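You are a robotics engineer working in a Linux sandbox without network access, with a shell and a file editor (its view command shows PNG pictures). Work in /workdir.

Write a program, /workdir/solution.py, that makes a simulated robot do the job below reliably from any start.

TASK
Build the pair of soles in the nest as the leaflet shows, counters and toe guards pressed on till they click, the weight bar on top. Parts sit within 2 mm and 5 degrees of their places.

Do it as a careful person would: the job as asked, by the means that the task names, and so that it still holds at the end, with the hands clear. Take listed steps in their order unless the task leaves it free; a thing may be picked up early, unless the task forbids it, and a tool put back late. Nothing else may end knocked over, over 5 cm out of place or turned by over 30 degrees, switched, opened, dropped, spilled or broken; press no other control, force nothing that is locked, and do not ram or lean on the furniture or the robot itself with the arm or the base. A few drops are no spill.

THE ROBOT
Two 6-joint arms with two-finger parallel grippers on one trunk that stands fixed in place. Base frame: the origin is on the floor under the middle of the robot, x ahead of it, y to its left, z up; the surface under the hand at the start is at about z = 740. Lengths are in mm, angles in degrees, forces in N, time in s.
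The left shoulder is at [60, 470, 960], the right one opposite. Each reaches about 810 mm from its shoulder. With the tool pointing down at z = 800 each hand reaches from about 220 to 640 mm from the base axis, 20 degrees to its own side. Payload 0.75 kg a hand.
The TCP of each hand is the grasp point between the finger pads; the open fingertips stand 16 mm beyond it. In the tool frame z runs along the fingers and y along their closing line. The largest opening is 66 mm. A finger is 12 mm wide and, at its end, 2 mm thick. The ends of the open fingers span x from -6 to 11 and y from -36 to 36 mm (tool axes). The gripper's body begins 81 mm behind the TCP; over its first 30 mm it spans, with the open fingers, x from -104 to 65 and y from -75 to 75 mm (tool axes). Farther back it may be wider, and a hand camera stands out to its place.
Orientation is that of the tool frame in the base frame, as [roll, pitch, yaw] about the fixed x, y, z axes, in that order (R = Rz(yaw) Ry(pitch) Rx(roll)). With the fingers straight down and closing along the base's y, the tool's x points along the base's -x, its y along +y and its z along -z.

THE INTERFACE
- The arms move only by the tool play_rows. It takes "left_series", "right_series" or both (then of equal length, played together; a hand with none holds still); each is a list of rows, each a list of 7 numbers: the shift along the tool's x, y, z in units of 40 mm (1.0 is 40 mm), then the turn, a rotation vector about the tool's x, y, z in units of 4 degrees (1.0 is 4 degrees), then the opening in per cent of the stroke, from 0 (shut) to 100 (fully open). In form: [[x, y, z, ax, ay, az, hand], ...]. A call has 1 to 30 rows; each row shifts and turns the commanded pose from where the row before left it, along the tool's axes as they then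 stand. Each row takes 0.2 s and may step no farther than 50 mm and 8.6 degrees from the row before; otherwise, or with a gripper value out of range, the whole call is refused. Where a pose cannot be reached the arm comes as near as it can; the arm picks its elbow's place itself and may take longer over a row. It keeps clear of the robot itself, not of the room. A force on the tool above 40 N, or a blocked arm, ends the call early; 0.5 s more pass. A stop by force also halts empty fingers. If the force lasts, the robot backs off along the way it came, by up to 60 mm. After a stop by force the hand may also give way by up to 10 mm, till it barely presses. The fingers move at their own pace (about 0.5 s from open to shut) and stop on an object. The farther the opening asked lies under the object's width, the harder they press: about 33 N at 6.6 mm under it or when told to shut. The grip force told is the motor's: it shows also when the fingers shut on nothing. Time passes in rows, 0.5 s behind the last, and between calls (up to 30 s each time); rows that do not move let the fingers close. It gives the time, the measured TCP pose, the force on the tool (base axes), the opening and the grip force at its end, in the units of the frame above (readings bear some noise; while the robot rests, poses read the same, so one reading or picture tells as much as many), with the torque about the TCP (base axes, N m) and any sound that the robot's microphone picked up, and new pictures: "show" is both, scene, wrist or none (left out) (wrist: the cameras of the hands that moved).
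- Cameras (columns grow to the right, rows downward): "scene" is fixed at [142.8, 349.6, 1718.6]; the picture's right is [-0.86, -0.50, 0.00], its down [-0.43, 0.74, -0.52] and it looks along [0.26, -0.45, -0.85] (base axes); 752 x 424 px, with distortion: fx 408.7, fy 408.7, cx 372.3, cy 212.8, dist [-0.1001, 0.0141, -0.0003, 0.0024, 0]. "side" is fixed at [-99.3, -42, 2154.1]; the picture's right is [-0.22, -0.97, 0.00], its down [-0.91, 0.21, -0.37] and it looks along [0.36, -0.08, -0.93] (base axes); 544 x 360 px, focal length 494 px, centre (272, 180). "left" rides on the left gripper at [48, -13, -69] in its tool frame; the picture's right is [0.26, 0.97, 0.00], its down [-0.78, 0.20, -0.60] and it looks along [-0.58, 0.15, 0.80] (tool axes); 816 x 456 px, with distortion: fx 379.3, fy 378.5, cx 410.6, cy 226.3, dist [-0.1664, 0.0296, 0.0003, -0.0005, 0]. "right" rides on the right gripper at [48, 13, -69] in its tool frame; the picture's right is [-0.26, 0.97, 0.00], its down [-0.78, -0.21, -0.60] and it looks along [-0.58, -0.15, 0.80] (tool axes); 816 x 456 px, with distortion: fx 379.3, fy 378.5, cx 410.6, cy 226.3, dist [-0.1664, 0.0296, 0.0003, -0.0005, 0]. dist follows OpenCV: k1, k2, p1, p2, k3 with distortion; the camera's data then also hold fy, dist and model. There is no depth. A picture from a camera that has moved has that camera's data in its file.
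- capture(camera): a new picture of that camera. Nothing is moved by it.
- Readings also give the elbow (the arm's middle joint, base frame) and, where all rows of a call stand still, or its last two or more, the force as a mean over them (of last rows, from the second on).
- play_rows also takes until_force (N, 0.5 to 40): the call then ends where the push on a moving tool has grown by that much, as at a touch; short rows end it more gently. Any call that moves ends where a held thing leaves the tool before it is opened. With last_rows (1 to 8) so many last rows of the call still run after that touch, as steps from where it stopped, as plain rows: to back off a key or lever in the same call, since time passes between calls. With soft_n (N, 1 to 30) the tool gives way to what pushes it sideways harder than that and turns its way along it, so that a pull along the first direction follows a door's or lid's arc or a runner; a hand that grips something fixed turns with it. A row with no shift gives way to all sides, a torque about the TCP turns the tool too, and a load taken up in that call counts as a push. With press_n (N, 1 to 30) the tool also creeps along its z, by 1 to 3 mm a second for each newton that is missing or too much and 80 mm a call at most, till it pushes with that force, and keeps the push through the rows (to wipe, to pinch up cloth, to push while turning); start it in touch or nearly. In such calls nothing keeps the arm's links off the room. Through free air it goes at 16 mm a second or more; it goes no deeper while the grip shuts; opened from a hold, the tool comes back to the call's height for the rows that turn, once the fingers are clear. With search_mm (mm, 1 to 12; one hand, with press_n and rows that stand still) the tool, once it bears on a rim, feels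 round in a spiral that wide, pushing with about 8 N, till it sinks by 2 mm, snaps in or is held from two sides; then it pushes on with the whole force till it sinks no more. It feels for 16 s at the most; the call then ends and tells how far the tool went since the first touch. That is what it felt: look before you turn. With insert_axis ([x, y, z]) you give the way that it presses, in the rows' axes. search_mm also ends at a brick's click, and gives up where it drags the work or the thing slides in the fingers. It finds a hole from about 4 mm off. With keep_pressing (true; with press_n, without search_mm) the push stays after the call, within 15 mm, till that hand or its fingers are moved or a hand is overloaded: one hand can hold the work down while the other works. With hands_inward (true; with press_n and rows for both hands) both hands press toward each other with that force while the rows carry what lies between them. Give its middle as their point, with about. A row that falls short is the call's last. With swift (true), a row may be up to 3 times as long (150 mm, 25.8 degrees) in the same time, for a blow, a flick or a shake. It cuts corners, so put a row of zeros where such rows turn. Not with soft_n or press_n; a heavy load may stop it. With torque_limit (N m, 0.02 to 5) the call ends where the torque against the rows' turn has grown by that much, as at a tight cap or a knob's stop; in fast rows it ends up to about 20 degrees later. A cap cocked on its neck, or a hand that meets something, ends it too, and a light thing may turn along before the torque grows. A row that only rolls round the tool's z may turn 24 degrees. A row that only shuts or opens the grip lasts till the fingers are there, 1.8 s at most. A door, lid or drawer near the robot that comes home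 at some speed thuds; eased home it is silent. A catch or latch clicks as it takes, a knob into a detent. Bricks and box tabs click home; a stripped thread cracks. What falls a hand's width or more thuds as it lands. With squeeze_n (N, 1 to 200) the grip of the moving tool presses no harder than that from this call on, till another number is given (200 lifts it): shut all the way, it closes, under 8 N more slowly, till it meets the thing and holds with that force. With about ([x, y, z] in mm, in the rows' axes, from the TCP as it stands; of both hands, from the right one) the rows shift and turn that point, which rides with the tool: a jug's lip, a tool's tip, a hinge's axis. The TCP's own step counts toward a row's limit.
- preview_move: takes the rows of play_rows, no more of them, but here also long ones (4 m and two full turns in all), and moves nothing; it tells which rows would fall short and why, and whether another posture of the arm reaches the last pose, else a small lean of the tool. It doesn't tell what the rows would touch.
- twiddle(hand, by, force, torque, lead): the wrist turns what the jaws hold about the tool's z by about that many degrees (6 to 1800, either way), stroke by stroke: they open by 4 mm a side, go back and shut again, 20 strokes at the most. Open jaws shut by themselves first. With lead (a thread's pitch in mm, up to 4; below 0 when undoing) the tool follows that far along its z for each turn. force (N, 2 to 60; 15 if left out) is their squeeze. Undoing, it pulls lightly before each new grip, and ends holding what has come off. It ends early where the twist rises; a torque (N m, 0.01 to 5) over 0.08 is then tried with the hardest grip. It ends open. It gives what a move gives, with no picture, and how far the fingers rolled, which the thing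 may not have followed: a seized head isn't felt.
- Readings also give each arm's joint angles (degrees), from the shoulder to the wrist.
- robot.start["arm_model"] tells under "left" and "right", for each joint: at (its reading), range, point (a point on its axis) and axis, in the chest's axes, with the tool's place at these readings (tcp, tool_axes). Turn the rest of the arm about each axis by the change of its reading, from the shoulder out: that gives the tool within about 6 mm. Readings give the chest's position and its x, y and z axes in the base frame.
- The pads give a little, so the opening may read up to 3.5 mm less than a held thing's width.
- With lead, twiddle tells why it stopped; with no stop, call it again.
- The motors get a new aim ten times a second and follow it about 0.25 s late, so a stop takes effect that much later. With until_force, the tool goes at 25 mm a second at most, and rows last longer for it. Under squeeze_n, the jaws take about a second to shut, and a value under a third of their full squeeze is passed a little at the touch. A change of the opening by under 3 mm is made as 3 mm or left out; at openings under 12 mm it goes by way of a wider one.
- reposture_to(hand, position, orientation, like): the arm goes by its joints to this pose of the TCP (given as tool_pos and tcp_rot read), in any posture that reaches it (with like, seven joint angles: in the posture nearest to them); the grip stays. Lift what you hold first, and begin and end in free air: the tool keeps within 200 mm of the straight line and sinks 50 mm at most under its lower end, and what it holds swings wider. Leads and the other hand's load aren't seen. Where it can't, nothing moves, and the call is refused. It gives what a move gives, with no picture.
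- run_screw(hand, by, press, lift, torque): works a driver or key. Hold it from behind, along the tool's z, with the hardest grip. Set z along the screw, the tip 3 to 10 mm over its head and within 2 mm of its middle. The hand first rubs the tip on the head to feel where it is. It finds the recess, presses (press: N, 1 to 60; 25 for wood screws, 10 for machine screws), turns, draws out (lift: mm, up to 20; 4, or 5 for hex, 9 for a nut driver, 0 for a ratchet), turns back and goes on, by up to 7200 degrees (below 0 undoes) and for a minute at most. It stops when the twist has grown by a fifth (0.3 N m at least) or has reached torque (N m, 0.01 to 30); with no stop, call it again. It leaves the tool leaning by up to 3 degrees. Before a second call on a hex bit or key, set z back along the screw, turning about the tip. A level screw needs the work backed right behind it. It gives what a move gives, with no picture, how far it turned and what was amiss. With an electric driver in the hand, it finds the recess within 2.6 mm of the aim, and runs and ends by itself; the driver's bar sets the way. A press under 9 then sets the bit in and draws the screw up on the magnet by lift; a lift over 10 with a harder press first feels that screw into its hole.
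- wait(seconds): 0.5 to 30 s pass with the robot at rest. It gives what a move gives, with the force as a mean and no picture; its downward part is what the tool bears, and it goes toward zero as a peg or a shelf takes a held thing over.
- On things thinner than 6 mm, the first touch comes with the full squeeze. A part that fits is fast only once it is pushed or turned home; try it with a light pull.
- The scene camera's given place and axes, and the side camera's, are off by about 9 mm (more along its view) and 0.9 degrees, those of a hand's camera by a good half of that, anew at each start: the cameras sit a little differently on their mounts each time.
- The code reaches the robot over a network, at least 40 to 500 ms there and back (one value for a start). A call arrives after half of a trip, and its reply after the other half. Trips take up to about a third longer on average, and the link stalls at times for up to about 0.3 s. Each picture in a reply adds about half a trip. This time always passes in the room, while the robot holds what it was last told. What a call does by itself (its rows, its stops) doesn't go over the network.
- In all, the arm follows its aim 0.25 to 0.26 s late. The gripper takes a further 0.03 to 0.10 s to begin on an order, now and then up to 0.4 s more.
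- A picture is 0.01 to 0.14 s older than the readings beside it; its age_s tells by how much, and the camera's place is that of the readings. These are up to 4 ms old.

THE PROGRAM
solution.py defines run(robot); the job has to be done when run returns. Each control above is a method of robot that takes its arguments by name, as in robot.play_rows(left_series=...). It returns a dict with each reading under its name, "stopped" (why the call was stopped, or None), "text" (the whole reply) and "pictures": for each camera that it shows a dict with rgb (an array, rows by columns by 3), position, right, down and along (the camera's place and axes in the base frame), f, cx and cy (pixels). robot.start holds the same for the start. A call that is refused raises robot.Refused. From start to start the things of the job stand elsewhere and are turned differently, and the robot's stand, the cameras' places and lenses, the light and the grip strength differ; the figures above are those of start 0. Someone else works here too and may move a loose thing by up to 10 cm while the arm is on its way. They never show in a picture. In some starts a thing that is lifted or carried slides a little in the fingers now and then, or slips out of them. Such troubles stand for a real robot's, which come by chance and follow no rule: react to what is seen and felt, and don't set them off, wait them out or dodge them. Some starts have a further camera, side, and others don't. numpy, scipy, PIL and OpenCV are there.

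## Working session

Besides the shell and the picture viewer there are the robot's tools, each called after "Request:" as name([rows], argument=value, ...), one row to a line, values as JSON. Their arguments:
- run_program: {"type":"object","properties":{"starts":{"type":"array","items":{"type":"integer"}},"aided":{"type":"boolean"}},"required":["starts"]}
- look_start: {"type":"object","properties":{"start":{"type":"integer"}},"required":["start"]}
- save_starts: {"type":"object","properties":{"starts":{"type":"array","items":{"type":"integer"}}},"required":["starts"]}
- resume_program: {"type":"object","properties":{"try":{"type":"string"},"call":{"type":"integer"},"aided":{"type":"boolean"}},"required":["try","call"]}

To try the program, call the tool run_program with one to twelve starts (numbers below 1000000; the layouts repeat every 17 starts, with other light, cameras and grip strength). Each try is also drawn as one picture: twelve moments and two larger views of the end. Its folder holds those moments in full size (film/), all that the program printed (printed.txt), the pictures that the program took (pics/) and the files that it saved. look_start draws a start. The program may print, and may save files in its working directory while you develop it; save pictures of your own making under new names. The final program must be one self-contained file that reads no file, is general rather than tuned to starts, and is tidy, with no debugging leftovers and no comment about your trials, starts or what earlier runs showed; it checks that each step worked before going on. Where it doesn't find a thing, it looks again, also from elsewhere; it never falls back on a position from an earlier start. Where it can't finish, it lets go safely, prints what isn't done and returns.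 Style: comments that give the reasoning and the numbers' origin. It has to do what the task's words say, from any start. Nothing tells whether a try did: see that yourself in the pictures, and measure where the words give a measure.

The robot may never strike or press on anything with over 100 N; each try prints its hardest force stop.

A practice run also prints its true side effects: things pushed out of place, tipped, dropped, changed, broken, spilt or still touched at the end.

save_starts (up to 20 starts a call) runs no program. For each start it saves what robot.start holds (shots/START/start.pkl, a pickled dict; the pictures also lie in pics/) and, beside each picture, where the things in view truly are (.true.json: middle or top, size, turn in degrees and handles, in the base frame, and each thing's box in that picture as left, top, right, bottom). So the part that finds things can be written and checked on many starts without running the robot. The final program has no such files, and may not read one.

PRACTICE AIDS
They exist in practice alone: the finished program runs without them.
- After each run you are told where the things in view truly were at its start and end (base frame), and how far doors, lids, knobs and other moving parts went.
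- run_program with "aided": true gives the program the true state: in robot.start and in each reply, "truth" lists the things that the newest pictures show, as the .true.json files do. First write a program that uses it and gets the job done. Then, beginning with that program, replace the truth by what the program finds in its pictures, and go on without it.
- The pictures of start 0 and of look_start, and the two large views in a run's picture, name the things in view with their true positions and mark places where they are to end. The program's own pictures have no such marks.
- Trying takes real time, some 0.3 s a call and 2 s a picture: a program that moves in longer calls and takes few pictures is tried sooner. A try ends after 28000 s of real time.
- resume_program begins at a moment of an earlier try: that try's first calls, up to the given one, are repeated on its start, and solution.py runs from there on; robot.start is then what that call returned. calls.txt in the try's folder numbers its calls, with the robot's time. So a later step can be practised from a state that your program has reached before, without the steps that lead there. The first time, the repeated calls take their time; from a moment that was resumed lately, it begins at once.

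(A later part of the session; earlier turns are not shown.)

```bash
cd /workdir && cat src/e_map.py src/g_find.py src/h_room.py
```

```text
# ---------------------------------------------------------------- the map

class Thing:
    """A thing and its estimated pose: value is in the room, or in the hand while it is held."""

    def __init__(self, name, pose=np.eye(4)):
        self.name, self.shape = name, SHAPES[name]
        self.kind = name.removeprefix('left ').removeprefix('right ')
        self.foot = name.split()[0] if name != self.kind else None
        self.value = self.prior = pose
        self.holder = None  # the arm that holds it

    @property
    def pose(self):
        return self.holder.hand @ self.value if self.holder else self.value

    def offset(self):
        return to_twist(inverse(self.prior) @ self.value)

    def correct(self, step):
        self.value = self.value @ from_twist(step)


class Map:
    """Both arms' calibrations and all things' poses, estimated together from picture edges.

    It is a Kalman filter whose update is iterated: fit() moves the values to suit some pictures
    and the priors, commit() makes the result the new priors.
    """

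    WOBBLE = spread(0.3, 0.08)  # what the calibration leaves unexplained in a single picture

    def __init__(self, calibrations):
        self.calibrations, self.things, self.slots = calibrations, [], {}
        self.covariance = self.posterior = np.zeros((0, 0))
        for calibration in calibrations.values():
            self.reset(calibration, Calibration.SPREAD)

    def reset(self, node, deviation):
        """Forgets what is known of a node but its value, which is now known to this deviation."""
        if node not in self.slots:
            self.slots[node] = len(self.covariance) + np.arange(len(deviation))
            self.covariance = np.pad(self.covariance, (0, len(deviation)))
        slot = self.slots[node]
        self.covariance[slot] = self.covariance[:, slot] = 0
        self.covariance[slot, slot] = deviation ** 2
        node.prior = node.value

    def loosen(self, node, deviation):
        self.covariance[self.slots[node], self.slots[node]] += deviation ** 2

    def put(self, thing, value, deviation, holder=None):
        if thing not in self.things:
            self.things.append(thing)
        thing.value, thing.holder, thing.shape = value, holder, SHAPES[thing.name]
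        self.reset(thing, deviation)

    def forget(self, thing):
        thing.value, thing.holder, thing.shape = thing.pose, None, SHAPES[thing.name]
        if thing in self.things:
            self.things.remove(thing)
        self.reset(thing, spread(1, 1))

    def hand(self, picture):
        return self.calibrations[picture.side].hand(picture.joints) @ from_twist(picture.wobble)

    def camera(self, picture):
        return self.hand(picture) @ picture.mount

    def cameras(self, pictures):
        return [self.camera(picture) for picture in pictures]

    def seen(self, picture, thing):
        """The thing's pose in the camera's frame."""
        if thing.holder and thing.holder.side == picture.side:
            return inverse(picture.mount) @ thing.value
        return inverse(self.camera(picture)) @ thing.pose

    def match(self, picture, reach, only=None):
        """Pairs things with edges. reach is in pixels, one number or a function of the thing."""
        camera = self.camera(picture)
        scene = [(thing, camera @ self.seen(picture, thing)) for thing in self.things]
        labels = picture.draw(camera, scene)
        for number, (thing, _) in enumerate(scene):
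            if (only is None or thing in only) and thing not in picture.ignored:
                pixels = reach(thing) if callable(reach) else reach
                picture.found[thing] = picture.edges(camera, scene, labels, number, pixels)

    def step(self, pictures):
        """One Gauss-Newton step on all values and on each picture's wobble."""
        size = len(self.covariance)
        matrix = np.zeros((size + 6 * len(pictures),) * 2)
        matrix[:size, :size] = np.linalg.inv(self.covariance)
        offsets = np.concatenate([node.offset() for node in self.slots])
        vector = np.r_[matrix[:size, :size] @ offsets,
                       np.concatenate([p.wobble / self.WOBBLE ** 2 for p in pictures])]
        for k, picture in enumerate(pictures):
            calibration, own = self.calibrations[picture.side], size + 6 * k + np.arange(6)
            matrix[own, own] += self.WOBBLE ** -2
            of_hand = np.c_[calibration.slopes(picture.joints), np.eye(6)]
            for thing, edges in picture.found.items():
                if len(edges.points) < 6 or thing in picture.ignored:
                    continue
                seen, slopes, slot = self.seen(picture, thing), np.eye(6), self.slots[thing]
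                if not thing.holder:
                    slopes = np.c_[slopes, -adjoint(inverse(picture.mount @ seen)) @ of_hand]
                    slot = np.r_[slot, self.slots[calibration], own]
                weight, pull = edges.evidence(seen)
                matrix[np.ix_(slot, slot)] += slopes.T @ weight @ slopes
                vector[slot] += slopes.T @ pull
        posterior = np.linalg.inv(matrix)
        step = -posterior @ vector
        self.posterior = (posterior + posterior.T)[:size, :size] / 2
        for node, slot in self.slots.items():
            node.correct(step[slot])
        for picture, change in zip(pictures, step[size:].reshape(-1, 6)):
            picture.wobble = picture.wobble + change

    def fit(self, pictures, reaches, only=None):
        for reach in reaches:
            for picture in pictures:
                self.match(picture, reach, only)
            self.step(pictures)
            self.step(pictures)

    def commit(self):
        self.covariance = self.posterior.copy()
        for node in self.slots:
            node.prior = node.value

    def revert(self, pictures):
        for picture in pictures:
            picture.wobble = np.zeros(6)
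        for node in self.slots:
            node.value = node.prior

    def support(self, pictures, thing):
        """How many of the thing's edge points the pictures confirm, and how many they should."""
        pairs = [(p.found[thing], self.seen(p, thing)) for p in pictures if thing in p.found]
        return sum(e.hits(seen) for e, seen in pairs), sum(e.expected for e, _ in pairs)


# ---------------------------------------------------------------- finding things

def period_of(kind):
    """The turn after which a thing looks the same; next to none for a round one."""
    return {'heel cushion': 1e-9, 'side pad': 1e-9, 'ball pad': np.pi, 'shank': np.pi,
            'weight bar': np.pi}.get(kind, 2 * np.pi)


def relief(cue, valid, soft):
    """From -1 to 1, how the cue stands out from its near surroundings."""
    around = cv2.GaussianBlur(cue * valid, (0, 0), 2.5) / (cv2.GaussianBlur(valid, (0, 0), 2.5) + 1e-6)
    return np.tanh((cue - around) / soft) * valid


def shank_coloured(rgb, picture):
    """A shank is 0.4 times as bright as the table, and more where it glints; cloth is far darker."""
    grey = rgb[..., 1] / picture.table_grey()
    return (grey > 0.2) & (grey < 0.72) & (norm(chroma_of(rgb)) < 0.17)


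def candidates(picture, camera, thing, level, known):
    """Poses on a level at which the thing's outline correlates with the picture seen from above."""
    shape, look = thing.shape, thing.shape.look
    step = np.clip(shape.radius / 20, 1.2, 3)
    z, contours, _ = shape.slices[len(shape.slices) // 3] if look == 'blue' else next(
        cut for cut in shape.slices if cut[2])
    corner = camera[:2, 3] + 200 * camera[:2, 2] - 360
    cells = np.mgrid[:720:step, :720:step].transpose(2, 1, 0) + corner
    points = apply(inverse(camera), lift(cells.reshape(-1, 2), level + z)).reshape(len(cells), -1, 3)
    pixels = project(points).astype('f4')
    valid = (in_view(pixels) & (at_pixels(picture.blind, pixels) == 0)
             & (norm(points) < 2.1 * (camera[2, 3] - level))).astype('f4')
    rgb = cv2.remap(picture.image, pixels[..., 0], pixels[..., 1], cv2.INTER_LINEAR)
    grey = np.log(rgb.mean(2) + 10)
    if look in CHROMA:
        alike = likeness(rgb, look).astype('f4')
        cue, wanted = relief(alike, valid, 0.15), valid * alike > 0.6
    elif look == 'steel':  # it mirrors the light or the dark, so only its edges are sure
        slope = np.minimum(np.hypot(*np.gradient(grey)), 0.06)
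        cue, wanted = relief(slope, cv2.erode(valid, None), 0.02), valid > 0
    else:
        plain = (grey if look == 'white' else -grey) - 0.6 * norm(chroma_of(rgb))
        if look == 'black':  # the outlines of known things would drown a faint shank
            labels = picture.draw(camera, [(other, other.pose) for other in known])
            valid *= at_pixels(cv2.morphologyEx(labels, cv2.MORPH_GRADIENT, None), pixels) == 0
            labels = at_pixels(labels, pixels)
            for label in np.unique(labels[valid > 0]):
                plain[labels == label] -= np.median(plain[(labels == label) & (valid > 0)])
        cue, wanted = relief(plain, valid, 0.08), valid > 0
    if wanted.sum() < 30:
        return []
    rows, columns = (slice(max(0, k.min() - 20), k.max() + 20) for k in wanted.nonzero())
    cue, cells = cue[rows, columns], cells[rows, columns]
    fitting = shank_coloured(rgb[rows, columns], picture).astype('f4')
    half = int(shape.radius / step) + 7
    best, best_yaw = np.zeros_like(cue), np.zeros_like(cue)
    for yaw in np.arange(0, period_of(thing.kind), 2 * step / shape.radius):
        mask = np.zeros((8 * half + 4,) * 2, 'u1')
        polygons = [np.rint((c @ about_z(-yaw)[:2, :2] / step + half) * 4 + 1.5).astype('i4')
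                    for c in contours]
        if look == 'steel':
            cv2.polylines(mask, polygons, True, 255, 7)
        else:
            cv2.fillPoly(mask, polygons, 255)
        mask = cv2.resize(mask, None, fx=0.25, fy=0.25, interpolation=cv2.INTER_AREA).astype('f4')
        template = mask - cv2.GaussianBlur(mask, (0, 0), 2.5)
        score = cv2.filter2D(cue, -1, template / abs(template).sum(), borderType=cv2.BORDER_CONSTANT)
        if look == 'black':
            score *= cv2.filter2D(fitting, -1, mask / mask.sum()) > 0.7
        best_yaw[score > best] = yaw
        best = np.maximum(best, score)
    peaks = np.argwhere((best == cv2.dilate(best, np.ones((7, 7)))) & (best > 0.15))
    peaks = sorted(map(tuple, peaks), key=lambda peak: -best[peak])[:20 if look == 'black' else 5]
    return [flat(*cells[peak], level, best_yaw[peak]) for peak in peaks]


class Sighting:
    """A thing fitted to one picture alone, from a first guess, among the things already known."""

    def __init__(self, picture, camera, thing, guess, deviation, known):
        self.picture, self.pose = picture, guess
        near = [(other, other.pose) for other in known if other is not thing and norm(
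            other.pose[:2, 3] - guess[:2, 3]) < other.shape.radius + thing.shape.radius + 20]
        prior, first = np.diag(deviation ** -2), min(16, thing.shape.radius * 160 / norm(
            camera[:3, 3] - guess[:3, 3]))
        for reach in (first, 0.8 * first, 0.6 * first, 0.4 * first, 3, 3):
            scene = [(thing, self.pose)] + near
            labels = picture.draw(camera, scene)
            self.edges = picture.edges(camera, scene, labels, 0, max(3, round(reach)))
            if len(self.edges.points) < 0.2 * len(thing.shape.edge):
                break
            for _ in range(2):
                weight, pull = self.edges.evidence(inverse(camera) @ self.pose)
                pull = pull + prior @ to_twist(inverse(guess) @ self.pose)
                self.pose = self.pose @ from_twist(-np.linalg.solve(weight + prior, pull))
        self.hits = self.edges.hits(inverse(camera) @ self.pose)
        self.share = self.hits / max(self.edges.expected, 0.6 * len(thing.shape.edge))
        self.worth = self.share ** 4
        if thing.kind in RECESS:
            # Nuts and prints can have a small part's outline, but not its even face.
            face = picture.image[cv2.erode((labels == 3).astype('u1'), None) > 0]
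            dark, bright = np.percentile(face.max(1), [15, 85]) if len(face) else (0, 255)
            self.worth *= np.clip((0.3 - np.log((bright + 10) / (dark + 10))) / 0.12, 0, 1)
            if thing.kind == 'shank' and self.worth:
                self.worth *= shank_coloured(np.median(face, 0), picture)


def sightings(pictures, cameras, thing, level, deviation, known):
    """Groups of sightings that agree on a place, each with its best one first."""
    found = [Sighting(picture, camera, thing, guess, deviation, known)
             for picture, camera in zip(pictures, cameras)
             for guess in candidates(picture, camera, thing, level, known)]
    groups, period = [], period_of(thing.kind)
    for sighting in sorted(found, key=lambda s: -s.worth):
        if sighting.worth < 0.04:
            break
        group = next((g for g in groups if norm(g[0].pose[:2, 3] - sighting.pose[:2, 3])
                      < 12 + thing.shape.radius / 5), None)
        if group is None:
            groups.append([sighting])
        elif (abs(wrap(yaw_of(group[0].pose) - yaw_of(sighting.pose), period)) < 0.3
              and all(other.picture is not sighting.picture for other in group)):
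            group.append(sighting)
    return groups

# ---------------------------------------------------------------- free space

CELL = 2.0
CELLS = np.mgrid[100:900:CELL, -800:800:CELL].transpose(1, 2, 0)
TIP = np.array([2.5, 0, 16])  # middle of the fingers' ends, in the tool's frame


def at_cells(grid, points):
    index = np.rint((points[..., :2] - CELLS[0, 0]) / CELL).astype(int)
    index = np.clip(index, 0, np.subtract(grid.shape, 1))
    return grid[index[..., 0], index[..., 1]]


def heights(things):
    """The height of these things over each cell of the table."""
    grid = np.full(CELLS.shape[:2], TABLE, 'f4')
    cuts = []
    for thing in things:
        for z, contours, _ in [(0, [thing.shape.outline[:, :2]], False), *thing.shape.slices]:
            contours = [apply(thing.pose, lift(c, z)) for c in contours]
            cuts.append((contours[0][:, 2].mean(), contours))
    for z, contours in sorted(cuts, key=lambda cut: cut[0]):
        polygons = [np.rint((c[:, 1::-1] - CELLS[0, 0, ::-1]) / CELL * 8).astype('i4')
                    for c in contours]
        cv2.fillPoly(grid, polygons, float(z), shift=3)
    return grid


def grown(grid, margin):
    size = 2 * round(margin / CELL) + 1
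    return cv2.dilate(grid, cv2.getStructuringElement(cv2.MORPH_ELLIPSE, (size, size)))


def finger_points(opening):
    corners = finger_corners(opening, [0, 3, 6, 10, 15, 20, 27, 35, 45, 60, 80])
    corners[..., 0] -= 2.3 * (corners[..., 0] < 0)  # the pads reach past the visible far edge
    return np.vstack([(corners + share * (np.roll(corners, 1, 1) - corners)).reshape(-1, 3)
                      for share in (0, 0.33, 0.67)])


# The gripper's body from the data sheet, and the camera that stands out of it.
BODY = np.vstack([np.mgrid[-104:65:7j, -75:75:7j, -111:-81:2j].reshape(3, -1).T,
                  np.mgrid[-45:45:3j, -45:45:3j, -200:-140:3j].reshape(3, -1).T,
                  [(x, y, z) for x, z in ((65, -56), (32, -81)) for y in (-35, 0, 35)]])


def footprint(thing, pose):
    """Points all over the underside of a thing at a pose."""
    outline = thing.shape.outline
    shares = [1] if thing.kind in WALLS else np.linspace(0.05, 1, 8)
    return apply(pose, np.vstack([outline * share for share in shares]))


def gap(points, others):
    """The distance of each point from the nearest other one, seen from above."""
    return cKDTree(others[:, :2]).query(points[:, :2])[0]


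class Leaflet:
    """The board behind the nest: A3 in a frame, leaning back by 31 degrees from its lower edge."""

    HALF, HEIGHT, LEAN = 215.0, 262.0, 0.6

    def __init__(self, pictures, cameras, nest_pose):
        # Its paper is warmer in colour than the table; the edges are where that contrast is best.
        warmth = [np.clip(chroma_of(picture.image) @ [1, -1], 0, 0.2) for picture in pictures]

        def contrast(pose, points, inward):
            total = 0
            for picture, camera, image in zip(pictures, cameras, warmth):
                pair = project(apply(inverse(camera) @ pose, [points + inward, points - inward]))
                seen = (in_view(pair) & (at_pixels(picture.fingers, pair) == 0)).all(0)
                total += [1, -1] @ at_pixels(image, pair) @ seen
            return total

        foot = np.linspace((0, -150, 0), (0, 150, 0), 30)
        ahead = nest_pose @ shift(z=TABLE - POCKET_FLOOR)
        self.pose = max((ahead @ flat(x, 0, 0, yaw * DEG) for x in range(180, 380, 3)
                         for yaw in range(-12, 13, 2)), key=lambda p: contrast(p, foot, [6, 0, 0]))
        side = np.outer(np.linspace(5, 150, 20), [self.LEAN, 0, 1])
        out = np.repeat([(0, 1, 0), (0, -1, 0)], 20, 0)
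        self.pose = max((self.pose @ shift(y=y) for y in range(-120, 121, 3)), key=lambda p: contrast(
            p, np.vstack([side, side]) + self.HALF * out, -5 * out))

    def blot_out(self, picture, camera):
        """Keeps the search off the printed parts, which begin 20 mm up the board."""
        corners = [(self.LEAN * z, self.HALF * y, z) for y, z in (
            (1, 20), (-1, 20), (-1, self.HEIGHT), (1, self.HEIGHT), (1, 20))]
        border = np.vstack([np.linspace(a, b, 20) for a, b in zip(corners, corners[1:])])
        border = apply(inverse(camera) @ self.pose, border)
        if border[:, 2].max() > 50:
            cv2.fillPoly(picture.blind, [project(border[border[:, 2] > 50]).astype('i4')], 255)

    def touches(self, points, margin):
        x, y, z = apply(inverse(self.pose), points).T
        return bool(((abs(y) < self.HALF + margin) & (z < self.HEIGHT + margin)
                     & (x > self.LEAN * z - margin) & (x < self.LEAN * self.HEIGHT + 40)).any())
```

```bash
cd /workdir && cat src/i_bench.py src/j_grasp.py
```

```text
# ---------------------------------------------------------------- looking and moving about

# The parts in the leaflet's order, each with the foot that it goes on.
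ORDER = [(kind, foot) for kind in ('outsole', 'midsole', 'shank', 'heel cushion', 'side pad',
                                   'ball pad', 'toe guard', 'heel counter', 'insole')
         for foot in SIDES] + [('weight bar', None)]
# Places (x, y, heading, pitch) from which the left camera covers its half of the table.
SURVEY = ((260, 340, -20, -15), (260, 180, -20, -15), (260, 60, -20, -15), (290, -20, -20, 0),
          (400, 40, -25, 5), (400, 100, 0, -15), (470, 220, -40, -15), (470, 340, -15, -15),
          (470, 380, 40, -15), (470, 460, 40, -15), (470, 500, 0, -15), (300, 500, 0, -15))
SURVEY_HEIGHT = 940.0
TRAVEL = POCKET_FLOOR + PIN_HEIGHT + 22  # what is carried stays this high, over the nest's pins
ON_TABLE = spread((20, 20, 0.15), (0.05, 0.05, 20))
ANYHOW = spread((20, 20, 8), (10, 10, 20))


class Bench:
    """The two arms and what is known of the table."""

    def __init__(self, robot):
        self.arms = {side: Arm(robot, side) for side in SIDES}
        self.map = Map({side: arm.calibration for side, arm in self.arms.items()})
        self.nest, self.leaflet = Thing('nest'), None
        self.parts = [Thing(f'{foot} {kind}' if f'{foot} {kind}' in SHAPES else kind)
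                      for kind, foot in ORDER]
        self.bare = np.zeros(CELLS.shape[:2], bool)  # where the table itself was seen
        self.working = None  # the arm that is not parked

    def others(self, *things):
        return [other for other in self.map.things if other not in things and not other.holder]

    # ---- moving

    def clear_of_leaflet(self, arm, hand, margin=12):
        points = [BODY, finger_points(arm.opening)[::7]]
        points += [apply(thing.value, thing.shape.outline) for thing in self.map.things
                   if thing.holder is arm]
        return not (self.leaflet and self.leaflet.touches(apply(hand, np.vstack(points)), margin))

    def route(self, arm, goal):
        """Corners of a way up, across and to above the goal, round the leaflet if need be."""
        start = arm.calibration.hand(arm.aim)
        held = [apply(t.pose, t.shape.outline)[:, 2].min() for t in self.map.things if t.holder is arm]
        level = TRAVEL + max([TIP[2]] + [arm.hand[2, 3] - z for z in held])
        if norm(goal[:2, 3] - start[:2, 3]) < 8 and norm(to_twist(inverse(start) @ goal)[3:]) < 0.2:
            return [goal]

        def drawn_in(hand, by):
            inward = -by * about_z(arm.bearing(hand))[:, 0]
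            return shift(*inward[:2], max(0, level - hand[2, 3])) @ hand

        for by in (0, 50, 100, 150, 200):
            corners = [start, drawn_in(start, 0), drawn_in(start, by), drawn_in(goal, by),
                       drawn_in(goal, 0), goal]
            corners = [b for a, b in zip([0, *corners], corners) if not np.allclose(a, b)]
            poses = [p for a, b in zip(corners, corners[1:]) for p in arm.between(a, b, 25)]
            if all(arm.solve(p, 3 * DEG) is not None and (
                    p[2, 3] < level - 1 or self.clear_of_leaflet(arm, p, 8)) for p in poses):
                return corners[1:] or [goal]
        raise Setback('no free way there')

    def park(self, arm):
        arm.move(*self.route(arm, hand_pose((330, 520 * SIDES[arm.side], 1000))))
        self.working = None

    def go(self, arm, goal, **options):
        """Brings an arm down on a pose, with the other one out of the way."""
        if self.working not in (None, arm):
            self.park(self.working)
        self.working = arm
        arm.land(*self.route(arm, raised(goal, 20))[:-1], goal, **options)

    def viewpoints(self, arm, point, distance):
        """Hand poses, handiest first, that show the point just over the fingertips."""
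        target = arm.mount[:3, 3] * [1, 0, 1] + distance * about_y(-20 * DEG)[:, 2]
        bearing = arm.bearing(shift(*point))
        views = []
        for turn, pitch in itertools.product(range(-135, 136, 15), (-15, 0, 12, 24)):
            hand = hand_pose(point, bearing + turn * DEG, pitch * DEG) @ shift(*-target)
            joints = arm.solve(raised(hand, 20))
            if (joints is not None and arm.solve(hand) is not None and hand[2, 3] > TRAVEL
                    and self.clear_of_leaflet(arm, hand, 20)):
                views.append((norm(joints - arm.joints) + abs(pitch) / 25, len(views), hand))
        return [hand for *_, hand in sorted(views)]

    def views(self, point, distance, count, arms=None):
        """Up to count (arm, pose) pairs that show a point from different sides."""
        arms = arms or sorted(self.arms.values(), key=lambda arm: norm(
            arm.linkage.shoulder[:2] - point[:2]) - 80 * (arm is self.working))
        chosen = []
        for arm in arms:
            for hand in self.viewpoints(arm, point, distance):
                if len(chosen) < count and all(
                        abs(wrap(heading_of(hand) - heading_of(h))) > 40 * DEG for _, h in chosen):
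                    chosen.append((arm, hand))
        return chosen

    def pictures_from(self, views):
        pictures = []
        for arm, hand in views:
            self.go(arm, hand, show=True)
            pictures.append(Picture(arm, *arm.snapshot()))
        return pictures

    def survey_views(self, arm, turn=0):
        y = SIDES[arm.side]
        hands = [hand_pose((x, out * y, SURVEY_HEIGHT), (heading + turn) * y * DEG, pitch * DEG)
                 for x, out, heading, pitch in SURVEY]
        return [(arm, hand) for hand in hands if arm.solve(raised(hand, 20), 4 * DEG) is not None
                and self.clear_of_leaflet(arm, hand)]

    # ---- finding

    def lay(self, thing, pose):
        """Enters a thing: flat on the table, unless it may lie on something else."""
        under = at_cells(heights(self.others(thing)), footprint(thing, pose))
        if thing is self.nest:
            self.map.put(thing, flat(*pose[:2, 3], POCKET_FLOOR, yaw_of(pose)), ON_TABLE)
        elif (thing.kind in ('shank', 'insole') or under.max() > TABLE + 1  # these two have rests
              or abs(pose[2, 3] - TABLE) > 9 or tilt_of(pose) > 12 * DEG):
            self.map.put(thing, pose, ANYHOW)
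        else:
            self.map.put(thing, flat(*pose[:2, 3], TABLE, yaw_of(pose)), ON_TABLE)

    def find(self, things, pictures, above=0.0):
        """Searches the pictures for those things that are not on the map, and enters them."""
        for picture in pictures if self.leaflet else ():
            self.leaflet.blot_out(picture, self.map.camera(picture))
        for look in ('plate', 'tan', 'white', 'teal', 'steel', 'black', 'blue', 'orange', 'red',
                     'yellow'):  # things that may hide others come first
            missing = [t for t in things if t.shape.look == look and t not in self.map.things]
            cameras, groups = self.map.cameras(pictures), []
            for thing in {thing.name: thing for thing in missing}.values():
                level = TABLE + above + {'nest': 8, 'insole': 10, 'shank': 4}.get(thing.kind, 0)
                # The nest comes before the arms' errors, of up to 6 degrees, are known.
                deviation = {'nest': spread(8, 4), 'shank': spread(8, 10)}.get(
                    thing.kind, spread((5, 5, 3 + above / 3), (1.5 + above / 3,) * 2 + (10,)))
                groups += [(thing.name, group) for group in sightings(
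                    pictures, cameras, thing, level, deviation, self.others())]
            for name, group in sorted(groups, key=lambda pair: -sum(s.worth for s in pair[1])):
                thing = next((t for t in missing if t.name == name), None)
                if thing and sum(s.worth for s in group) > 0.45 and self.is_new(thing, group[0]):
                    self.enter(thing, group)
                    missing.remove(thing)
            if groups:
                for _ in range(5):
                    self.map.step(pictures)

    def is_new(self, thing, sighting):
        """Whether a sighting is neither on the leaflet nor a like thing that is already found."""
        camera = self.map.camera(sighting.picture)
        if self.leaflet and self.leaflet.touches(
                np.linspace(sighting.pose[:3, 3], camera[:3, 3], 60), 5):
            return False
        labels = sighting.picture.draw(camera, [
            (other, other.pose) for other in self.map.things if other.shape.look == thing.shape.look])
        taken = cv2.dilate(labels * (labels != FINGER), np.ones((9, 9)))
        return np.mean(at_pixels(taken, sighting.edges.pixels) > 0) < 0.45

    def enter(self, thing, group):
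        self.lay(thing, group[0].pose)
        for sighting in group:
            # A part that looks the same when turned may have been fitted the other way round.
            edges, turn = sighting.edges, yaw_of(sighting.pose) - yaw_of(thing.pose)
            edges.points = edges.points @ about_z(turn - wrap(turn, period_of(thing.kind))).T
            sighting.picture.found[thing] = edges

    def note_bare_table(self, picture):
        camera = self.map.camera(picture)
        points = apply(inverse(camera), lift(CELLS.reshape(-1, 2), TABLE))
        pixels = project(points)
        grey = picture.image[..., 1] / picture.table_grey()
        plain = (norm(chroma_of(picture.image)) < 0.09) & (grey > 0.6) & (picture.fingers == 0)
        self.bare |= (in_view(pixels) & at_pixels(plain, pixels)
                      & (norm(points) < 2 * (camera[2, 3] - TABLE))).reshape(self.bare.shape)

    def survey(self):
        """Calibrates the cameras and arms, and finds the nest, the leaflet and the parts."""
        for arm in self.arms.values():
            self.park(arm)
        pictures = []
        for turn in (0, 25, -25):
            for arm in self.arms.values():
                shots = []
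                for _, hand in self.survey_views(arm, turn):
                    self.go(arm, hand, grip=STROKE, show=True)
                    shots.append(arm.snapshot())
                images = [rgb for rgb, _, _ in shots]
                arm.balance = white_balance(images)
                arm.mount = find_mount(arm.side, arm.opening, images)
                pictures += [Picture(arm, *shot) for shot in shots]
            self.find([self.nest], pictures)
            if self.nest in self.map.things:
                break
        else:
            raise Setback('the nest is nowhere to be seen')
        self.leaflet = Leaflet(pictures, self.map.cameras(pictures), self.nest.pose)
        # More views of the nest, from several sides, tell the joints' errors apart.
        for arm in sorted(self.arms.values(), key=lambda arm: arm is not self.working):
            for view in self.views(self.nest.pose[:3, 3], 270, 3, [arm]):
                pictures += self.pictures_from([view])
                for reach in (36, 24, 16, 10, 6):
                    self.map.match(pictures[-1], reach)
                    self.map.step(pictures)
        self.map.fit(pictures, (5, 3))
        self.find(self.parts, pictures)
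        self.map.fit(pictures, (6, 3))
        self.leaflet = Leaflet(pictures, self.map.cameras(pictures), self.nest.pose)
        self.map.commit()
        for picture in pictures:
            self.note_bare_table(picture)

    def absorb(self, pictures, reach=12, wanted=(), above=0.0):
        """Refines the map with new pictures, and searches them for the wanted things.

        A thing that a picture doesn't bear out is left out of it.
        """
        for thing in self.map.things:
            self.map.loosen(thing, spread((0.05, 0.05, 0.01), (0, 0, 0.03)))
        while True:
            self.map.fit(pictures, (reach, reach * 2 // 3, 5, 3))
            amiss = [(picture, thing) for picture in pictures for thing in self.map.things
                     if thing not in picture.ignored and 0 <= self.borne_out(picture, thing) < 0.35]
            if not amiss:
                break
            for picture, thing in amiss:
                picture.ignored.add(thing)
            self.map.revert(pictures)
        if wanted:
            self.find(wanted, pictures, above)
            self.map.fit(pictures, (5, 3))
        self.map.commit()

    def borne_out(self, picture, thing):
        """The share of a thing's edges that the picture confirms; -1 if too little of it shows."""
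        hits, expected = self.map.support([picture], thing)
        return -1 if expected < 12 else 0 if thing in picture.ignored else hits / expected

    def look(self, arm, reach=12):
        picture = Picture(arm, *arm.snapshot())
        self.absorb([picture], reach)
        self.note_bare_table(picture)
        return picture

    def hunt(self, thing, near=None):
        """Looks for a thing where it was last, then all over the table. Gives whether it is found."""
        self.map.forget(thing)
        rounds = [] if near is None else [
            lambda: self.views(np.r_[near[:2], TABLE], 230, 2),
            lambda: self.views(np.r_[near[:2], TABLE], 330, 4)]
        rounds += [lambda arm=arm, turn=turn: self.survey_views(arm, turn)
                   for turn in (20, -20) for arm in self.arms.values()]
        for views in rounds:
            pictures = self.pictures_from(views())
            if pictures:
                self.absorb(pictures, wanted=[p for p in self.parts if p not in self.map.things])
            if thing in self.map.things:
                return True
        return False

# ---------------------------------------------------------------- choosing a grasp

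WAIST = (-20.0, -3.4)  # where a right sole is narrowest and its sides are parallel
# Per kind: the fingertips' height over its underside, and how far it sinks below its seat's rim.
# The tips stay 0.7 mm over that rim where they can; a pad or a shank drops the last bit.
HOLD = {'outsole': (4.6, 3.6), 'midsole': (7.0, 6.0), 'shank': (1.2, 4.0),
        'heel cushion': (3.5, 8.0), 'side pad': (3.5, 8.0), 'ball pad': (3.5, 8.0),
        'toe guard': (10.0, 8.0), 'heel counter': (18.0, 8.0), 'insole': (0.7, 0.0),
        'weight bar': (2.0, PIN_HEIGHT - 22)}
PITCHES = (0, 10, -10, 20, -20, 28, -28, 35, -35, 42)  # beyond these the camera comes down on the table
LEEWAY = 11.0  # the fingers open by this much more than the width of what they take


class Grasp:
    """A hand's pose in a thing's frame, the width between the fingers, and a cost."""

    def __init__(self, tips, heading, pitch, width, cost, leeway=LEEWAY):
        lowest = 6 * abs(np.sin(pitch))  # a leaning finger, 12 mm wide, has one corner lower
        self.hand = raised(hand_pose(tips, heading, pitch), lowest) @ shift(*-TIP)
        self.width, self.opening = width, min(width + leeway, STROKE)
        self.cost = cost + (pitch / (20 * DEG)) ** 2 + 0.5 * (pitch < 0)


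def grasps(thing):
    """All ways to take a thing, with the closing line level."""
    kind, z = thing.kind, HOLD[thing.kind][0]
    a, b = thing.shape.outline[:, :2].max(0)
    if kind in WALLS:  # pinched, best at the middle, where it is pressed on most evenly
        along = np.linspace(0.07, 0.93, 11)
        inner, outer = (wall_point(kind, thing.foot, along, across, lambda h: np.minimum(z, h - 8))
                        for across in (0, 1))
        lines = [((p + q) / 2, np.arctan2(*(q - p)[1::-1]) + np.pi / 2, 3.4, 70 * (t - 0.5) ** 2)
                 for p, q, t in zip(inner, outer, along)]
    elif thing.foot:
        width = {'outsole': 51.0, 'midsole': 41.8, 'insole': 40.3}[kind]
        lines = [((WAIST[0], -SIDES[thing.foot] * WAIST[1], z), 0, width, 0)]
    elif kind == 'weight bar':
        lines = [((0, 0, z), np.pi / 2, 2 * a, 0)]
    elif period_of(kind) < 1:
        lines = [((0, 0, z), heading * DEG, 2 * a, 0) for heading in range(0, 180, 20)]
    else:  # across, or else end to end
        lines = [((0, 0, z), 0, 2 * b, 0), ((0, 0, z), np.pi / 2, 2 * a, 4)]
    if kind == 'shank':  # it may lie in a tight place
        lines += [((x, 0, z), 0, 2 * b, 2 + abs(x) / 8 + (LEEWAY - leeway) / 2, leeway)
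                  for x in (-18, -9, 0, 9, 18) for leeway in (LEEWAY, 6)]
    return [Grasp(tips, heading + flip, pitch * DEG, *rest)
            for tips, heading, *rest in lines for flip in (0, np.pi) for pitch in PITCHES]


def turns_of(kind):
    """The turns that leave a thing as it was."""
    step = max(period_of(kind), 30 * DEG)
    return [flat(0, 0, 0, yaw) for yaw in np.arange(0, 2 * np.pi - 0.01, step)]


class Planner:
    """Weighs grasps for one thing against the arms' reach and whatever stands around."""

    def __init__(self, bench, thing):
        self.bench, self.thing, self.grasps = bench, thing, grasps(thing)
        self.heights = heights(bench.others(thing))
        self.near, self.far = grown(self.heights, 2), grown(self.heights, 8)
        known = grown(heights(bench.others()), 4) > TABLE
        self.unknown = grown((~bench.bare & ~known).astype('u1'), 3)

    def strain(self, arm, hand):
        """The cost of a pose to an arm: infinite out of reach, high near a limit."""
        joints = arm.solve(hand, 4 * DEG)
        if joints is None or arm.solve(raised(hand, TRAVEL + 40 - hand[2, 3]), 4 * DEG) is None:
            return np.inf
        spare = np.minimum(joints - arm.linkage.low, arm.linkage.high - joints).min()
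        return (max(0, 1 - spare / (20 * DEG)) * 4
                + max(0, 1 - (joints[2] - arm.linkage.crank) / (60 * DEG)) * 5)

    def crowding(self, arm, hand, opening):
        """The cost of what stands near the hand: infinite if it would be touched."""
        fingers, body = apply(hand, finger_points(opening)), apply(hand, BODY)
        level = np.maximum(fingers[:, 2], fingers[:, 2].min() + 2)
        if ((at_cells(self.heights, fingers) > level).any()
                or (at_cells(self.far, body) > body[:, 2] - 8).any()
                or self.bench.leaflet.touches(np.vstack([body, fingers]), 6)):
            return np.inf
        low = fingers[fingers[:, 2] < TABLE + 14]
        return (5 * (at_cells(self.near, fingers) > level).any()
                + 1.5 * (at_cells(self.far, fingers) > level + 2).any()
                + 3 * at_cells(self.unknown, low).sum() / max(len(low), 1)
                + 3 * at_cells(self.unknown, body[body[:, 2] < TABLE + 30]).any()
                + 2 * self.bench.leaflet.touches(body, 25))

    def best(self, start, goals):
        """The cheapest (cost, arm, grasp, goal) that takes the thing from start to one of goals."""
        options = []
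        for arm, grasp in itertools.product(self.bench.arms.values(), self.grasps):
            first = grasp.cost + self.strain(arm, start @ grasp.hand)
            for k, goal in enumerate(goals if first < np.inf else ()):
                turn = abs(wrap(yaw_of(goal) - yaw_of(start)))
                cost = first + 2 * self.strain(arm, goal @ grasp.hand) + 0.2 * turn
                if cost < np.inf:
                    options.append((cost, arm, grasp, k))
        best = (np.inf, None, None, None)
        for cost, arm, grasp, k in sorted(options, key=lambda option: option[0]):
            if cost >= best[0]:
                break
            cost += self.crowding(arm, start @ grasp.hand, grasp.opening)
            if cost < best[0]:
                cost += self.crowding(arm, goals[k] @ grasp.hand, grasp.opening)
            if cost < best[0]:
                best = (cost, arm, grasp, k)
        return best

    def free_spots(self):
        """Poses on the bare table where the thing has room, with the fingers, in the arms' middle."""
        taken = grown(((self.heights > TABLE) | (self.unknown > 0)).astype('u1'), 12)
        spots = []
        for x, y, yaw in itertools.product(range(240, 560, 20), range(-400, 401, 20),
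                                           np.arange(0, period_of(self.thing.kind), np.pi / 4)):
            pose = flat(x, y, TABLE, yaw)
            if not at_cells(taken, footprint(self.thing, pose)).any():
                spots.append(pose)
        return spots

    def by_way_of_table(self, start, goals=()):
        """The cheapest way to a spot from which the goals are in reach: (cost, arm, grasp, spot)."""
        best = (np.inf, None, None, None)
        if self.best(start, [start])[0] == np.inf:
            return best
        shoulders = np.array([arm.linkage.shoulder[:2] for arm in self.bench.arms.values()])
        if not goals:
            shoulders = shoulders[None, norm(shoulders - start[:2, 3]).argmin()]
        spots = sorted(self.free_spots(), key=lambda pose: max(
            norm(shoulders - pose[:2, 3]).max(), 400) + 0.2 * norm(start[:2, 3] - pose[:2, 3]))
        for tried, spot in enumerate(spots[:120]):
            if tried >= 16 and best[0] < np.inf:
                break
            cost, arm, grasp, _ = self.best(start, [spot])
            if cost < best[0] and goals:
                cost += self.best(spot, goals)[0]
            if cost < best[0]:
                best = (cost, arm, grasp, spot)
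        return best
```

```bash
cd /workdir && cat src/k_job.py; cat tmp/logger.py tmp/x3.py tmp/x9.py
```

```text
# ---------------------------------------------------------------- the job

def misfit(pose, goal, points):
    """How far, seen from above, the worst of these points lies from where the goal has it."""
    return norm((apply(pose, points) - apply(goal, points))[:, :2]).max()


def short_of(kind):
    """How far over its seat a part is let go, for the fingertips to clear the rim."""
    tips, depth = HOLD[kind]
    return 0.0 if kind == 'weight bar' else max(0.0, depth + 0.5 - tips)


class Job(Bench):

    def __init__(self, robot):
        super().__init__(robot)
        self.built = {}  # (kind, foot): the part that sits there

    def seat(self, kind, foot):
        """Where a part belongs, going by the part that takes it."""
        if kind == 'weight bar':
            return self.nest.pose @ shift(z=OUTSOLE_FLOOR + 14 + 4)
        if kind == 'outsole':
            return self.nest.pose @ shift(y=POCKET_Y * SIDES[foot])
        if kind == 'midsole':
            return self.built['outsole', foot].pose @ shift(z=OUTSOLE_FLOOR)
        midsole = self.built['midsole', foot].pose
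        if kind in RECESS:
            x, y = RECESS[kind]
            return midsole @ shift(x, -SIDES[foot] * y, 14 - SHAPES[kind].height)
        if kind in WALLS:
            return midsole @ shift(WALLS[kind][0], 0, 10 - OUTSOLE_FLOOR)
        return midsole @ shift(z=14)

    # ---- taking

    def settle(self, arm, goal, points, tolerance, tries=4):
        """Lands again until these points of the hand lie true; each landing corrects the last."""
        for _ in range(tries):
            note('  settle', (arm.hand - goal)[:3, 3], round(misfit(arm.hand, goal, points), 2))
            if misfit(arm.hand, goal, points) < tolerance and abs(arm.hand - goal)[2, 3] < 2:
                return
            arm.land(goal, drop=16)
        note('  settle end', (arm.hand - goal)[:3, 3], round(misfit(arm.hand, goal, points), 2))

    def lower(self, arm, goal):
        """Comes straight down from a landing, 4 mm a row."""
        stop = arm.play(descent=arm.line([goal], 4) + [goal])
        note('  lower', (arm.hand - goal)[:3, 3], arm.force, stop)
        return stop

    def take(self, thing, arm, grasp):
        top = thing.shape.height - HOLD[thing.kind][0]
        self.go(arm, raised(thing.pose @ grasp.hand, top + 50), grip=grasp.opening, show=True)
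        self.map.loosen(thing, spread((1.5, 1.5, 0), (0, 0, 1)))
        before = thing.pose
        picture = self.look(arm)
        note(' view', self.map.support([picture], thing), to_twist(inverse(before) @ thing.pose) / spread(1, 1), picture=picture)
        if self.borne_out(picture, thing) < 0.45:
            self.hunt(thing, thing.pose[:3, 3])
            raise Setback('it is not where it was')
        arm.land(raised(thing.pose @ grasp.hand, top + 7), show=True)
        before = thing.pose
        picture = self.look(arm)
        note(' close', self.map.support([picture], thing), to_twist(inverse(before) @ thing.pose) / spread(1, 1), thing.pose[:3, 3], picture=picture)
        if 0 <= self.borne_out(picture, thing) < 0.35:
            self.hunt(thing, thing.pose[:3, 3])
            raise Setback('it is not where it was')
        goal = thing.pose @ grasp.hand
        self.settle(arm, raised(goal, top + 7), TIP[None], 1.5)
        self.lower(arm, goal)
        for _ in range(3):
            if (arm.hand - goal)[2, 3] > 0.6:
                arm.trust_reading()
                self.lower(arm, goal)
        held = inverse(arm.hand) @ thing.pose
        arm.play(grip=0, squeeze_n=200 if thing.kind in (*WALLS, 'weight bar', 'shank') else 15)
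        note(' grip', arm.opening, grasp.width, arm.reply[arm.side + '_grasp_force'], (arm.hand - goal)[:3, 3], arm.force)
        if not 0.4 * grasp.width < arm.opening < grasp.width + 3:
            arm.play(grip=grasp.opening)
            arm.move(raised(arm.hand, 50))
            raise Setback('the fingers did not find it')
        # The fingers centre it and square it up.
        off = to_twist(held @ grasp.hand) * [1, 0, 1, 0, 1, 0]
        self.map.put(thing, from_twist(off) @ inverse(grasp.hand), spread(0.6, 1.5), arm)
        arm.move(raised(arm.hand, 25))
        note(' lifted', arm.opening, arm.force)
        if arm.opening < grasp.width - 2 and thing.kind not in WALLS:
            thing.shape = thing.shape.squashed(grasp.hand, (arm.opening + 0.3) / grasp.width)

    # ---- setting down

    def hover(self, thing, arm, goal, height):
        """Brings the held thing over its goal, and measures the two against each other."""
        self.go(arm, raised(goal() @ inverse(thing.value), height), show=True)
        self.map.loosen(thing, spread(0.4, 0.5))
        before, seat = thing.value, goal()
        picture = self.look(arm, 14)
        note(' hover', self.map.support([picture], thing), to_twist(inverse(before) @ thing.value) / spread(1, 1), 'off', to_twist(inverse(goal()) @ thing.pose) / spread(1, 1), arm.opening, picture=picture)
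        return picture

    def put(self, thing, arm, grasp, goal, depth, short, method=0):
        self.hover(thing, arm, goal, depth + 15)
        self.hover(thing, arm, goal, depth + 4)
        outline = apply(thing.value, thing.shape.outline)
        if period_of(thing.kind) < 1:
            outline = thing.value[None, :3, 3]
        target = goal() @ inverse(thing.value)

        def off():
            return to_twist(inverse(goal()) @ thing.pose) / spread(1, 1)

        self.settle(arm, raised(target, depth + 3), outline, 1.2, 3)
        self.lower(arm, raised(target, min(short - 0.5, depth - 3)))
        inside = max(short + 0.5, depth - 2.5)
        if off()[2] > inside:
            self.lower(arm, raised(arm.calibration.hand(arm.aim), -2))
        note(' first', off())
        if depth and off()[2] > inside and method:
            stop = arm.play(descent=[arm.calibration.hand(arm.aim)] * 3, press_n=5, search_mm=3, insert_axis=list(-arm.hand[2, :3]))
            note(' search', off(), arm.force, stop, [l for l in arm.reply['text'].split('\n') if not l.startswith(('left_', 'right_', 'chest'))])
        elif depth:
            for k in range(14):
                if off()[2] <= inside:
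                    break
                error = (target - arm.hand)[:2, 3]
                aim = arm.calibration.hand(arm.aim)
                aim = shift(*error * min(2.5, 2 / norm(error))) @ aim @ from_twist(np.r_[0, 0, 0, -arm.hand[2, :3] * 0.6 * off()[5] * DEG])
                arm.play(descent=[aim])
                note('  slide', off(), (aim - target)[:3, 3], arm.force)
        picture = Picture(arm, *arm.snapshot())
        note(' down', off(), arm.opening, picture=picture)
        if thing.kind in WALLS:
            arm.play(descent=[arm.calibration.hand(arm.aim)] * 20, press_n=25, insert_axis=list(-arm.hand[2, :3]))
            note(' press', off(), arm.force, [l for l in arm.reply['text'].split('\n') if not l.startswith(('left_', 'right_', 'chest'))], picture=Picture(arm, *arm.snapshot()))
        pose = raised(thing.pose, -short)
        arm.play(grip=grasp.opening - 3)
        self.map.put(thing, pose, spread((1, 1, 1.5), (2, 2, 1.5)))
        arm.trust_reading()
        arm.move(raised(arm.hand, 25))
        arm.land(raised(arm.hand, 20), grip=min(STROKE, grasp.opening + 20), show=True)
        picture = self.look(arm)
        note(' after', self.map.support([picture], thing), off(), thing.pose[:3, 3], picture=picture)

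    def set_aside(self, thing):
        """Moves a thing that is in the way onto the bare table."""
        _, arm, grasp, spot = Planner(self, thing).by_way_of_table(thing.pose)
        note('aside', thing.name, thing.pose[:3, 3], _, spot is not None and spot[:3, 3])
        if arm is None:
            raise Setback(f'the {thing.name} is in the way')
        self.take(thing, arm, grasp)
        self.put(thing, arm, grasp, lambda: spot, 0, 0)
        self.lay(thing, thing.pose)

    def lying_on(self, base):
        """The loose parts that lie on a thing."""
        top = heights([base])
        return [part for part in self.others(base, self.nest, *self.built.values())
                if part.pose[2, 3] > base.pose[2, 3] + 1.5 - 3 * (base is self.nest)
                and (at_cells(top, footprint(part, part.pose)) > TABLE).any()]

    def fit_part(self, kind, foot):
        spare = [p for p in self.parts if p.kind == kind and p.foot in (foot, None)
                 and p not in self.built.values()]
        if not any(p in self.map.things for p in spare) and not self.hunt(spare[0]):
            raise Setback('it is nowhere to be seen')
        thing = max((p for p in spare if p in self.map.things),
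                    key=lambda p: p.pose[1, 3] * SIDES.get(foot, 0))
        for other in self.lying_on(self.nest) + self.lying_on(thing):
            if other is not thing:
                return self.set_aside(other)
        planner, turns = Planner(self, thing), turns_of(kind)
        goals = [raised(self.seat(kind, foot) @ turn, short_of(kind)) for turn in turns]
        cost, arm, grasp, k = planner.best(thing.pose, goals)
        note(kind, foot, thing.pose[:3, 3], 'cost', cost, arm and arm.side, grasp and np.degrees(np.arcsin(grasp.hand[2, 0])))
        if cost > 10:
            other, *leg = planner.by_way_of_table(thing.pose, goals)
            if other + 6 < cost:
                arm, grasp, spot = leg
                note(' relay', other, arm.side, spot[:3, 3], yaw_of(spot) / DEG)
                self.take(thing, arm, grasp)
                self.put(thing, arm, grasp, lambda: spot, 0, 0)
                self.lay(thing, thing.pose)
                return
        if arm is None:
            raise Setback('no arm can take it there')
        self.take(thing, arm, grasp)
        self.put(thing, arm, grasp, lambda: self.seat(kind, foot) @ turns[k], HOLD[kind][1],
                 short_of(kind), foot == 'left')
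        self.built[kind, foot] = thing

    def build(self):
        for kind, foot in ORDER:
            for _ in range(4):
                if (kind, foot) in self.built or kind != 'outsole' and ('midsole' if kind != 'midsole' else 'outsole', foot or 'left') not in self.built:
                    break
                checkpoint(self)
                try:
                    self.fit_part(kind, foot)
                except Setback as setback:
                    note('SETBACK', setback)
                    if any(t.holder for t in self.map.things):
                        return


def run(robot):
    job = Job(robot)
    job.survey()
    job.build()

import sys,pickle,time,os,traceback,glob,types,io,json
np.set_printoptions(precision=2,suppress=True,linewidth=250)
cv2.setNumThreads(1)
G={}
class Logged:
    def __init__(s,robot):
        s.r=robot;s.start=robot.start;s.Refused=robot.Refused;s.log=[];s.n=0;s.t=robot.start['time_s']
    def __getattr__(s,name):
        if name.startswith('__') or name=='r': raise AttributeError(name)
        def f(**kw):
            d=getattr(s.r,name)(**kw);s.n+=1;s.t=d.get('time_s',s.t)
            s.log.append((name,kw,{k:(v if k!='pictures' else {c:s.n for c in v}) for k,v in d.items()}))
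            for l in d.get('text','').split('\n'):
                if 'sound' in l.lower() or 'heard' in l.lower(): print('   ##',l)
            if d.get('stopped'): print('   ## stopped',d['stopped'])
            return d
        return f
def overlay(W,pic,sc=1,text='',crop=None):
    im=cv2.resize((np.sqrt(np.clip(pic.image,0,255)/255)*255).astype('u1'),None,fx=sc,fy=sc,interpolation=cv2.INTER_CUBIC);cam=W.camera(pic);scene=[(t,cam@W.seen(pic,t)) for t in W.things];lab=pic.draw(cam,scene)
    big=cv2.resize(lab//2,None,fx=sc,fy=sc,interpolation=cv2.INTER_NEAREST)
    for k,t in enumerate(W.things):
        e=pic.edges(cam,scene,lab,k,3);seen=W.seen(pic,t)
        for u,m in zip(project(apply(seen,e.points)),e.misses(seen)): cv2.circle(im,tuple(np.rint((u+.5)*sc-.5).astype(int)),1,(0,255,0) if abs(m)<1 else (255,0,0),-1)
        if len(e.points)<.5*e.expected or not e.expected:
            cs,_=cv2.findContours((big==k+1).astype('u1'),cv2.RETR_LIST,cv2.CHAIN_APPROX_NONE);cv2.drawContours(im,cs,-1,(255,0,255),1)
    cv2.putText(im,text,(5,20),0,.6,(255,255,0),2)
    return im
def note(*a,picture=None):
    R=G['R'];print('%4d %5.0f'%(R.n,R.t),*[round(float(x),2) if isinstance(x,(float,np.floating)) else x for x in a])
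    if picture is not None:
        os.makedirs('o',exist_ok=True);cv2.imwrite('o/%04d.jpg'%R.n,overlay(G['job'].map,picture,1,'%d %s'%(R.n,a[0]))[...,::-1],[1,93])
class _P(pickle.Pickler):
    def persistent_id(s,o):
        if isinstance(o,Logged): return ('robot',)
        if isinstance(o,type) and globals().get(o.__name__) is o: return ('class',o.__name__)
        if isinstance(o,Shape): return next((('shape',k) for k,v in SHAPES.items() if v is o),None)
        if isinstance(o,dict) and 'rgb' in o: return ('none',)
class _U(pickle.Unpickler):
    def persistent_load(s,p):
        return {'robot':lambda:G.get('R'),'class':lambda:globals()[p[1]],'shape':lambda:SHAPES[p[1]],'none':lambda:None}[p[0]]()
def checkpoint(job):
    R=G['R'];os.makedirs('ck',exist_ok=True)
    with open('ck/%04d_%.1f.pkl'%(R.n,R.t),'wb') as f: _P(f).dump(job)
def restore(R):
    if R.start['time_s']==0: return None
    st=os.getcwd().split('_start')[1].split('_')[0]
    fs=sorted(glob.glob('/workdir/runs/*_start%s*/ck/*_%.1f.pkl'%(st,R.start['time_s'])))
    print('restoring',fs,os.getcwd())
    R.n=int(os.path.basename(fs[-1]).split('_')[0]);job=_U(open(fs[-1],'rb')).load()
    for a in job.arms.values(): a.reply=dict(a.reply,pictures={})
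    return job
def run(robot):
    R=G['R']=Logged(robot);sys.stdout=open('out.txt','w',buffering=1);t0=time.process_time()
    try: main(R)
    except Exception: traceback.print_exc(file=sys.stdout);sys.stdout=sys.__stdout__;print(traceback.format_exc()[-600:])
    finally:
        print('cpu',time.process_time()-t0,'sim',R.t)
        pickle.dump(({k:v for k,v in robot.start.items() if k!='pictures'},R.log),open('log.pkl','wb'));sys.stdout=sys.__stdout__
def main(robot):
    job=G['job']=restore(robot)
    if job is None:
        job=G['job']=Job(robot);job.survey()
        for t in job.parts: note(t.name,t.pose[:3,3] if t in job.map.things else 'MISSING')
    job.build()
def main(robot):
    arms={s:Arm(robot,s) for s in SIDES};rng=np.random.default_rng(int(abs(robot.start['left_tool_pos'][0])*10))
    for s,a in arms.items(): a.move(raised(a.hand,max(0,1000-a.hand[2,3])),hand_pose((330,500*SIDES[s],1000)))
    for s,a in arms.items():
        n=0
        while n<8:
            kind=['side pad','right midsole','ball pad','shank'][n%4]
            g=hand_pose((rng.uniform(290,430),rng.uniform(-200,100),850),rng.choice([0,0,90,-90,45,180])*DEG if n%4!=1 else 0,rng.choice([0,0,10,-10,20,-20])*DEG)
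            if a.solve(g) is None or a.solve(raised(g,60)) is None: continue
            held=inverse(g)@flat(*apply(g,TIP)-[0,0,4],heading_of(g))@shift(20*(n%4==1));n+=1
            pts=apply(held,SHAPES[kind].outline) if kind!='side pad' else held[None,:3,3]
            a.land(raised(g,18),grip=20);note(kind,s,g[:3,3],np.degrees(a.joints).round(),(a.hand-g)[:3,3]-[0,0,18]);a.land(raised(g,4),drop=14)
            try: a.true_up(g,pts,1.6,.45)
            except Setback as e: note('FAIL',e)
            h=a.hand;a.set_grip(31);note('  release',(a.hand-h)[:3,3],a.after_swing/DEG,a.bias/DEG)
            a.move(raised(a.hand,50))
        a.move(hand_pose((330,500*SIDES[s],1000)))
```

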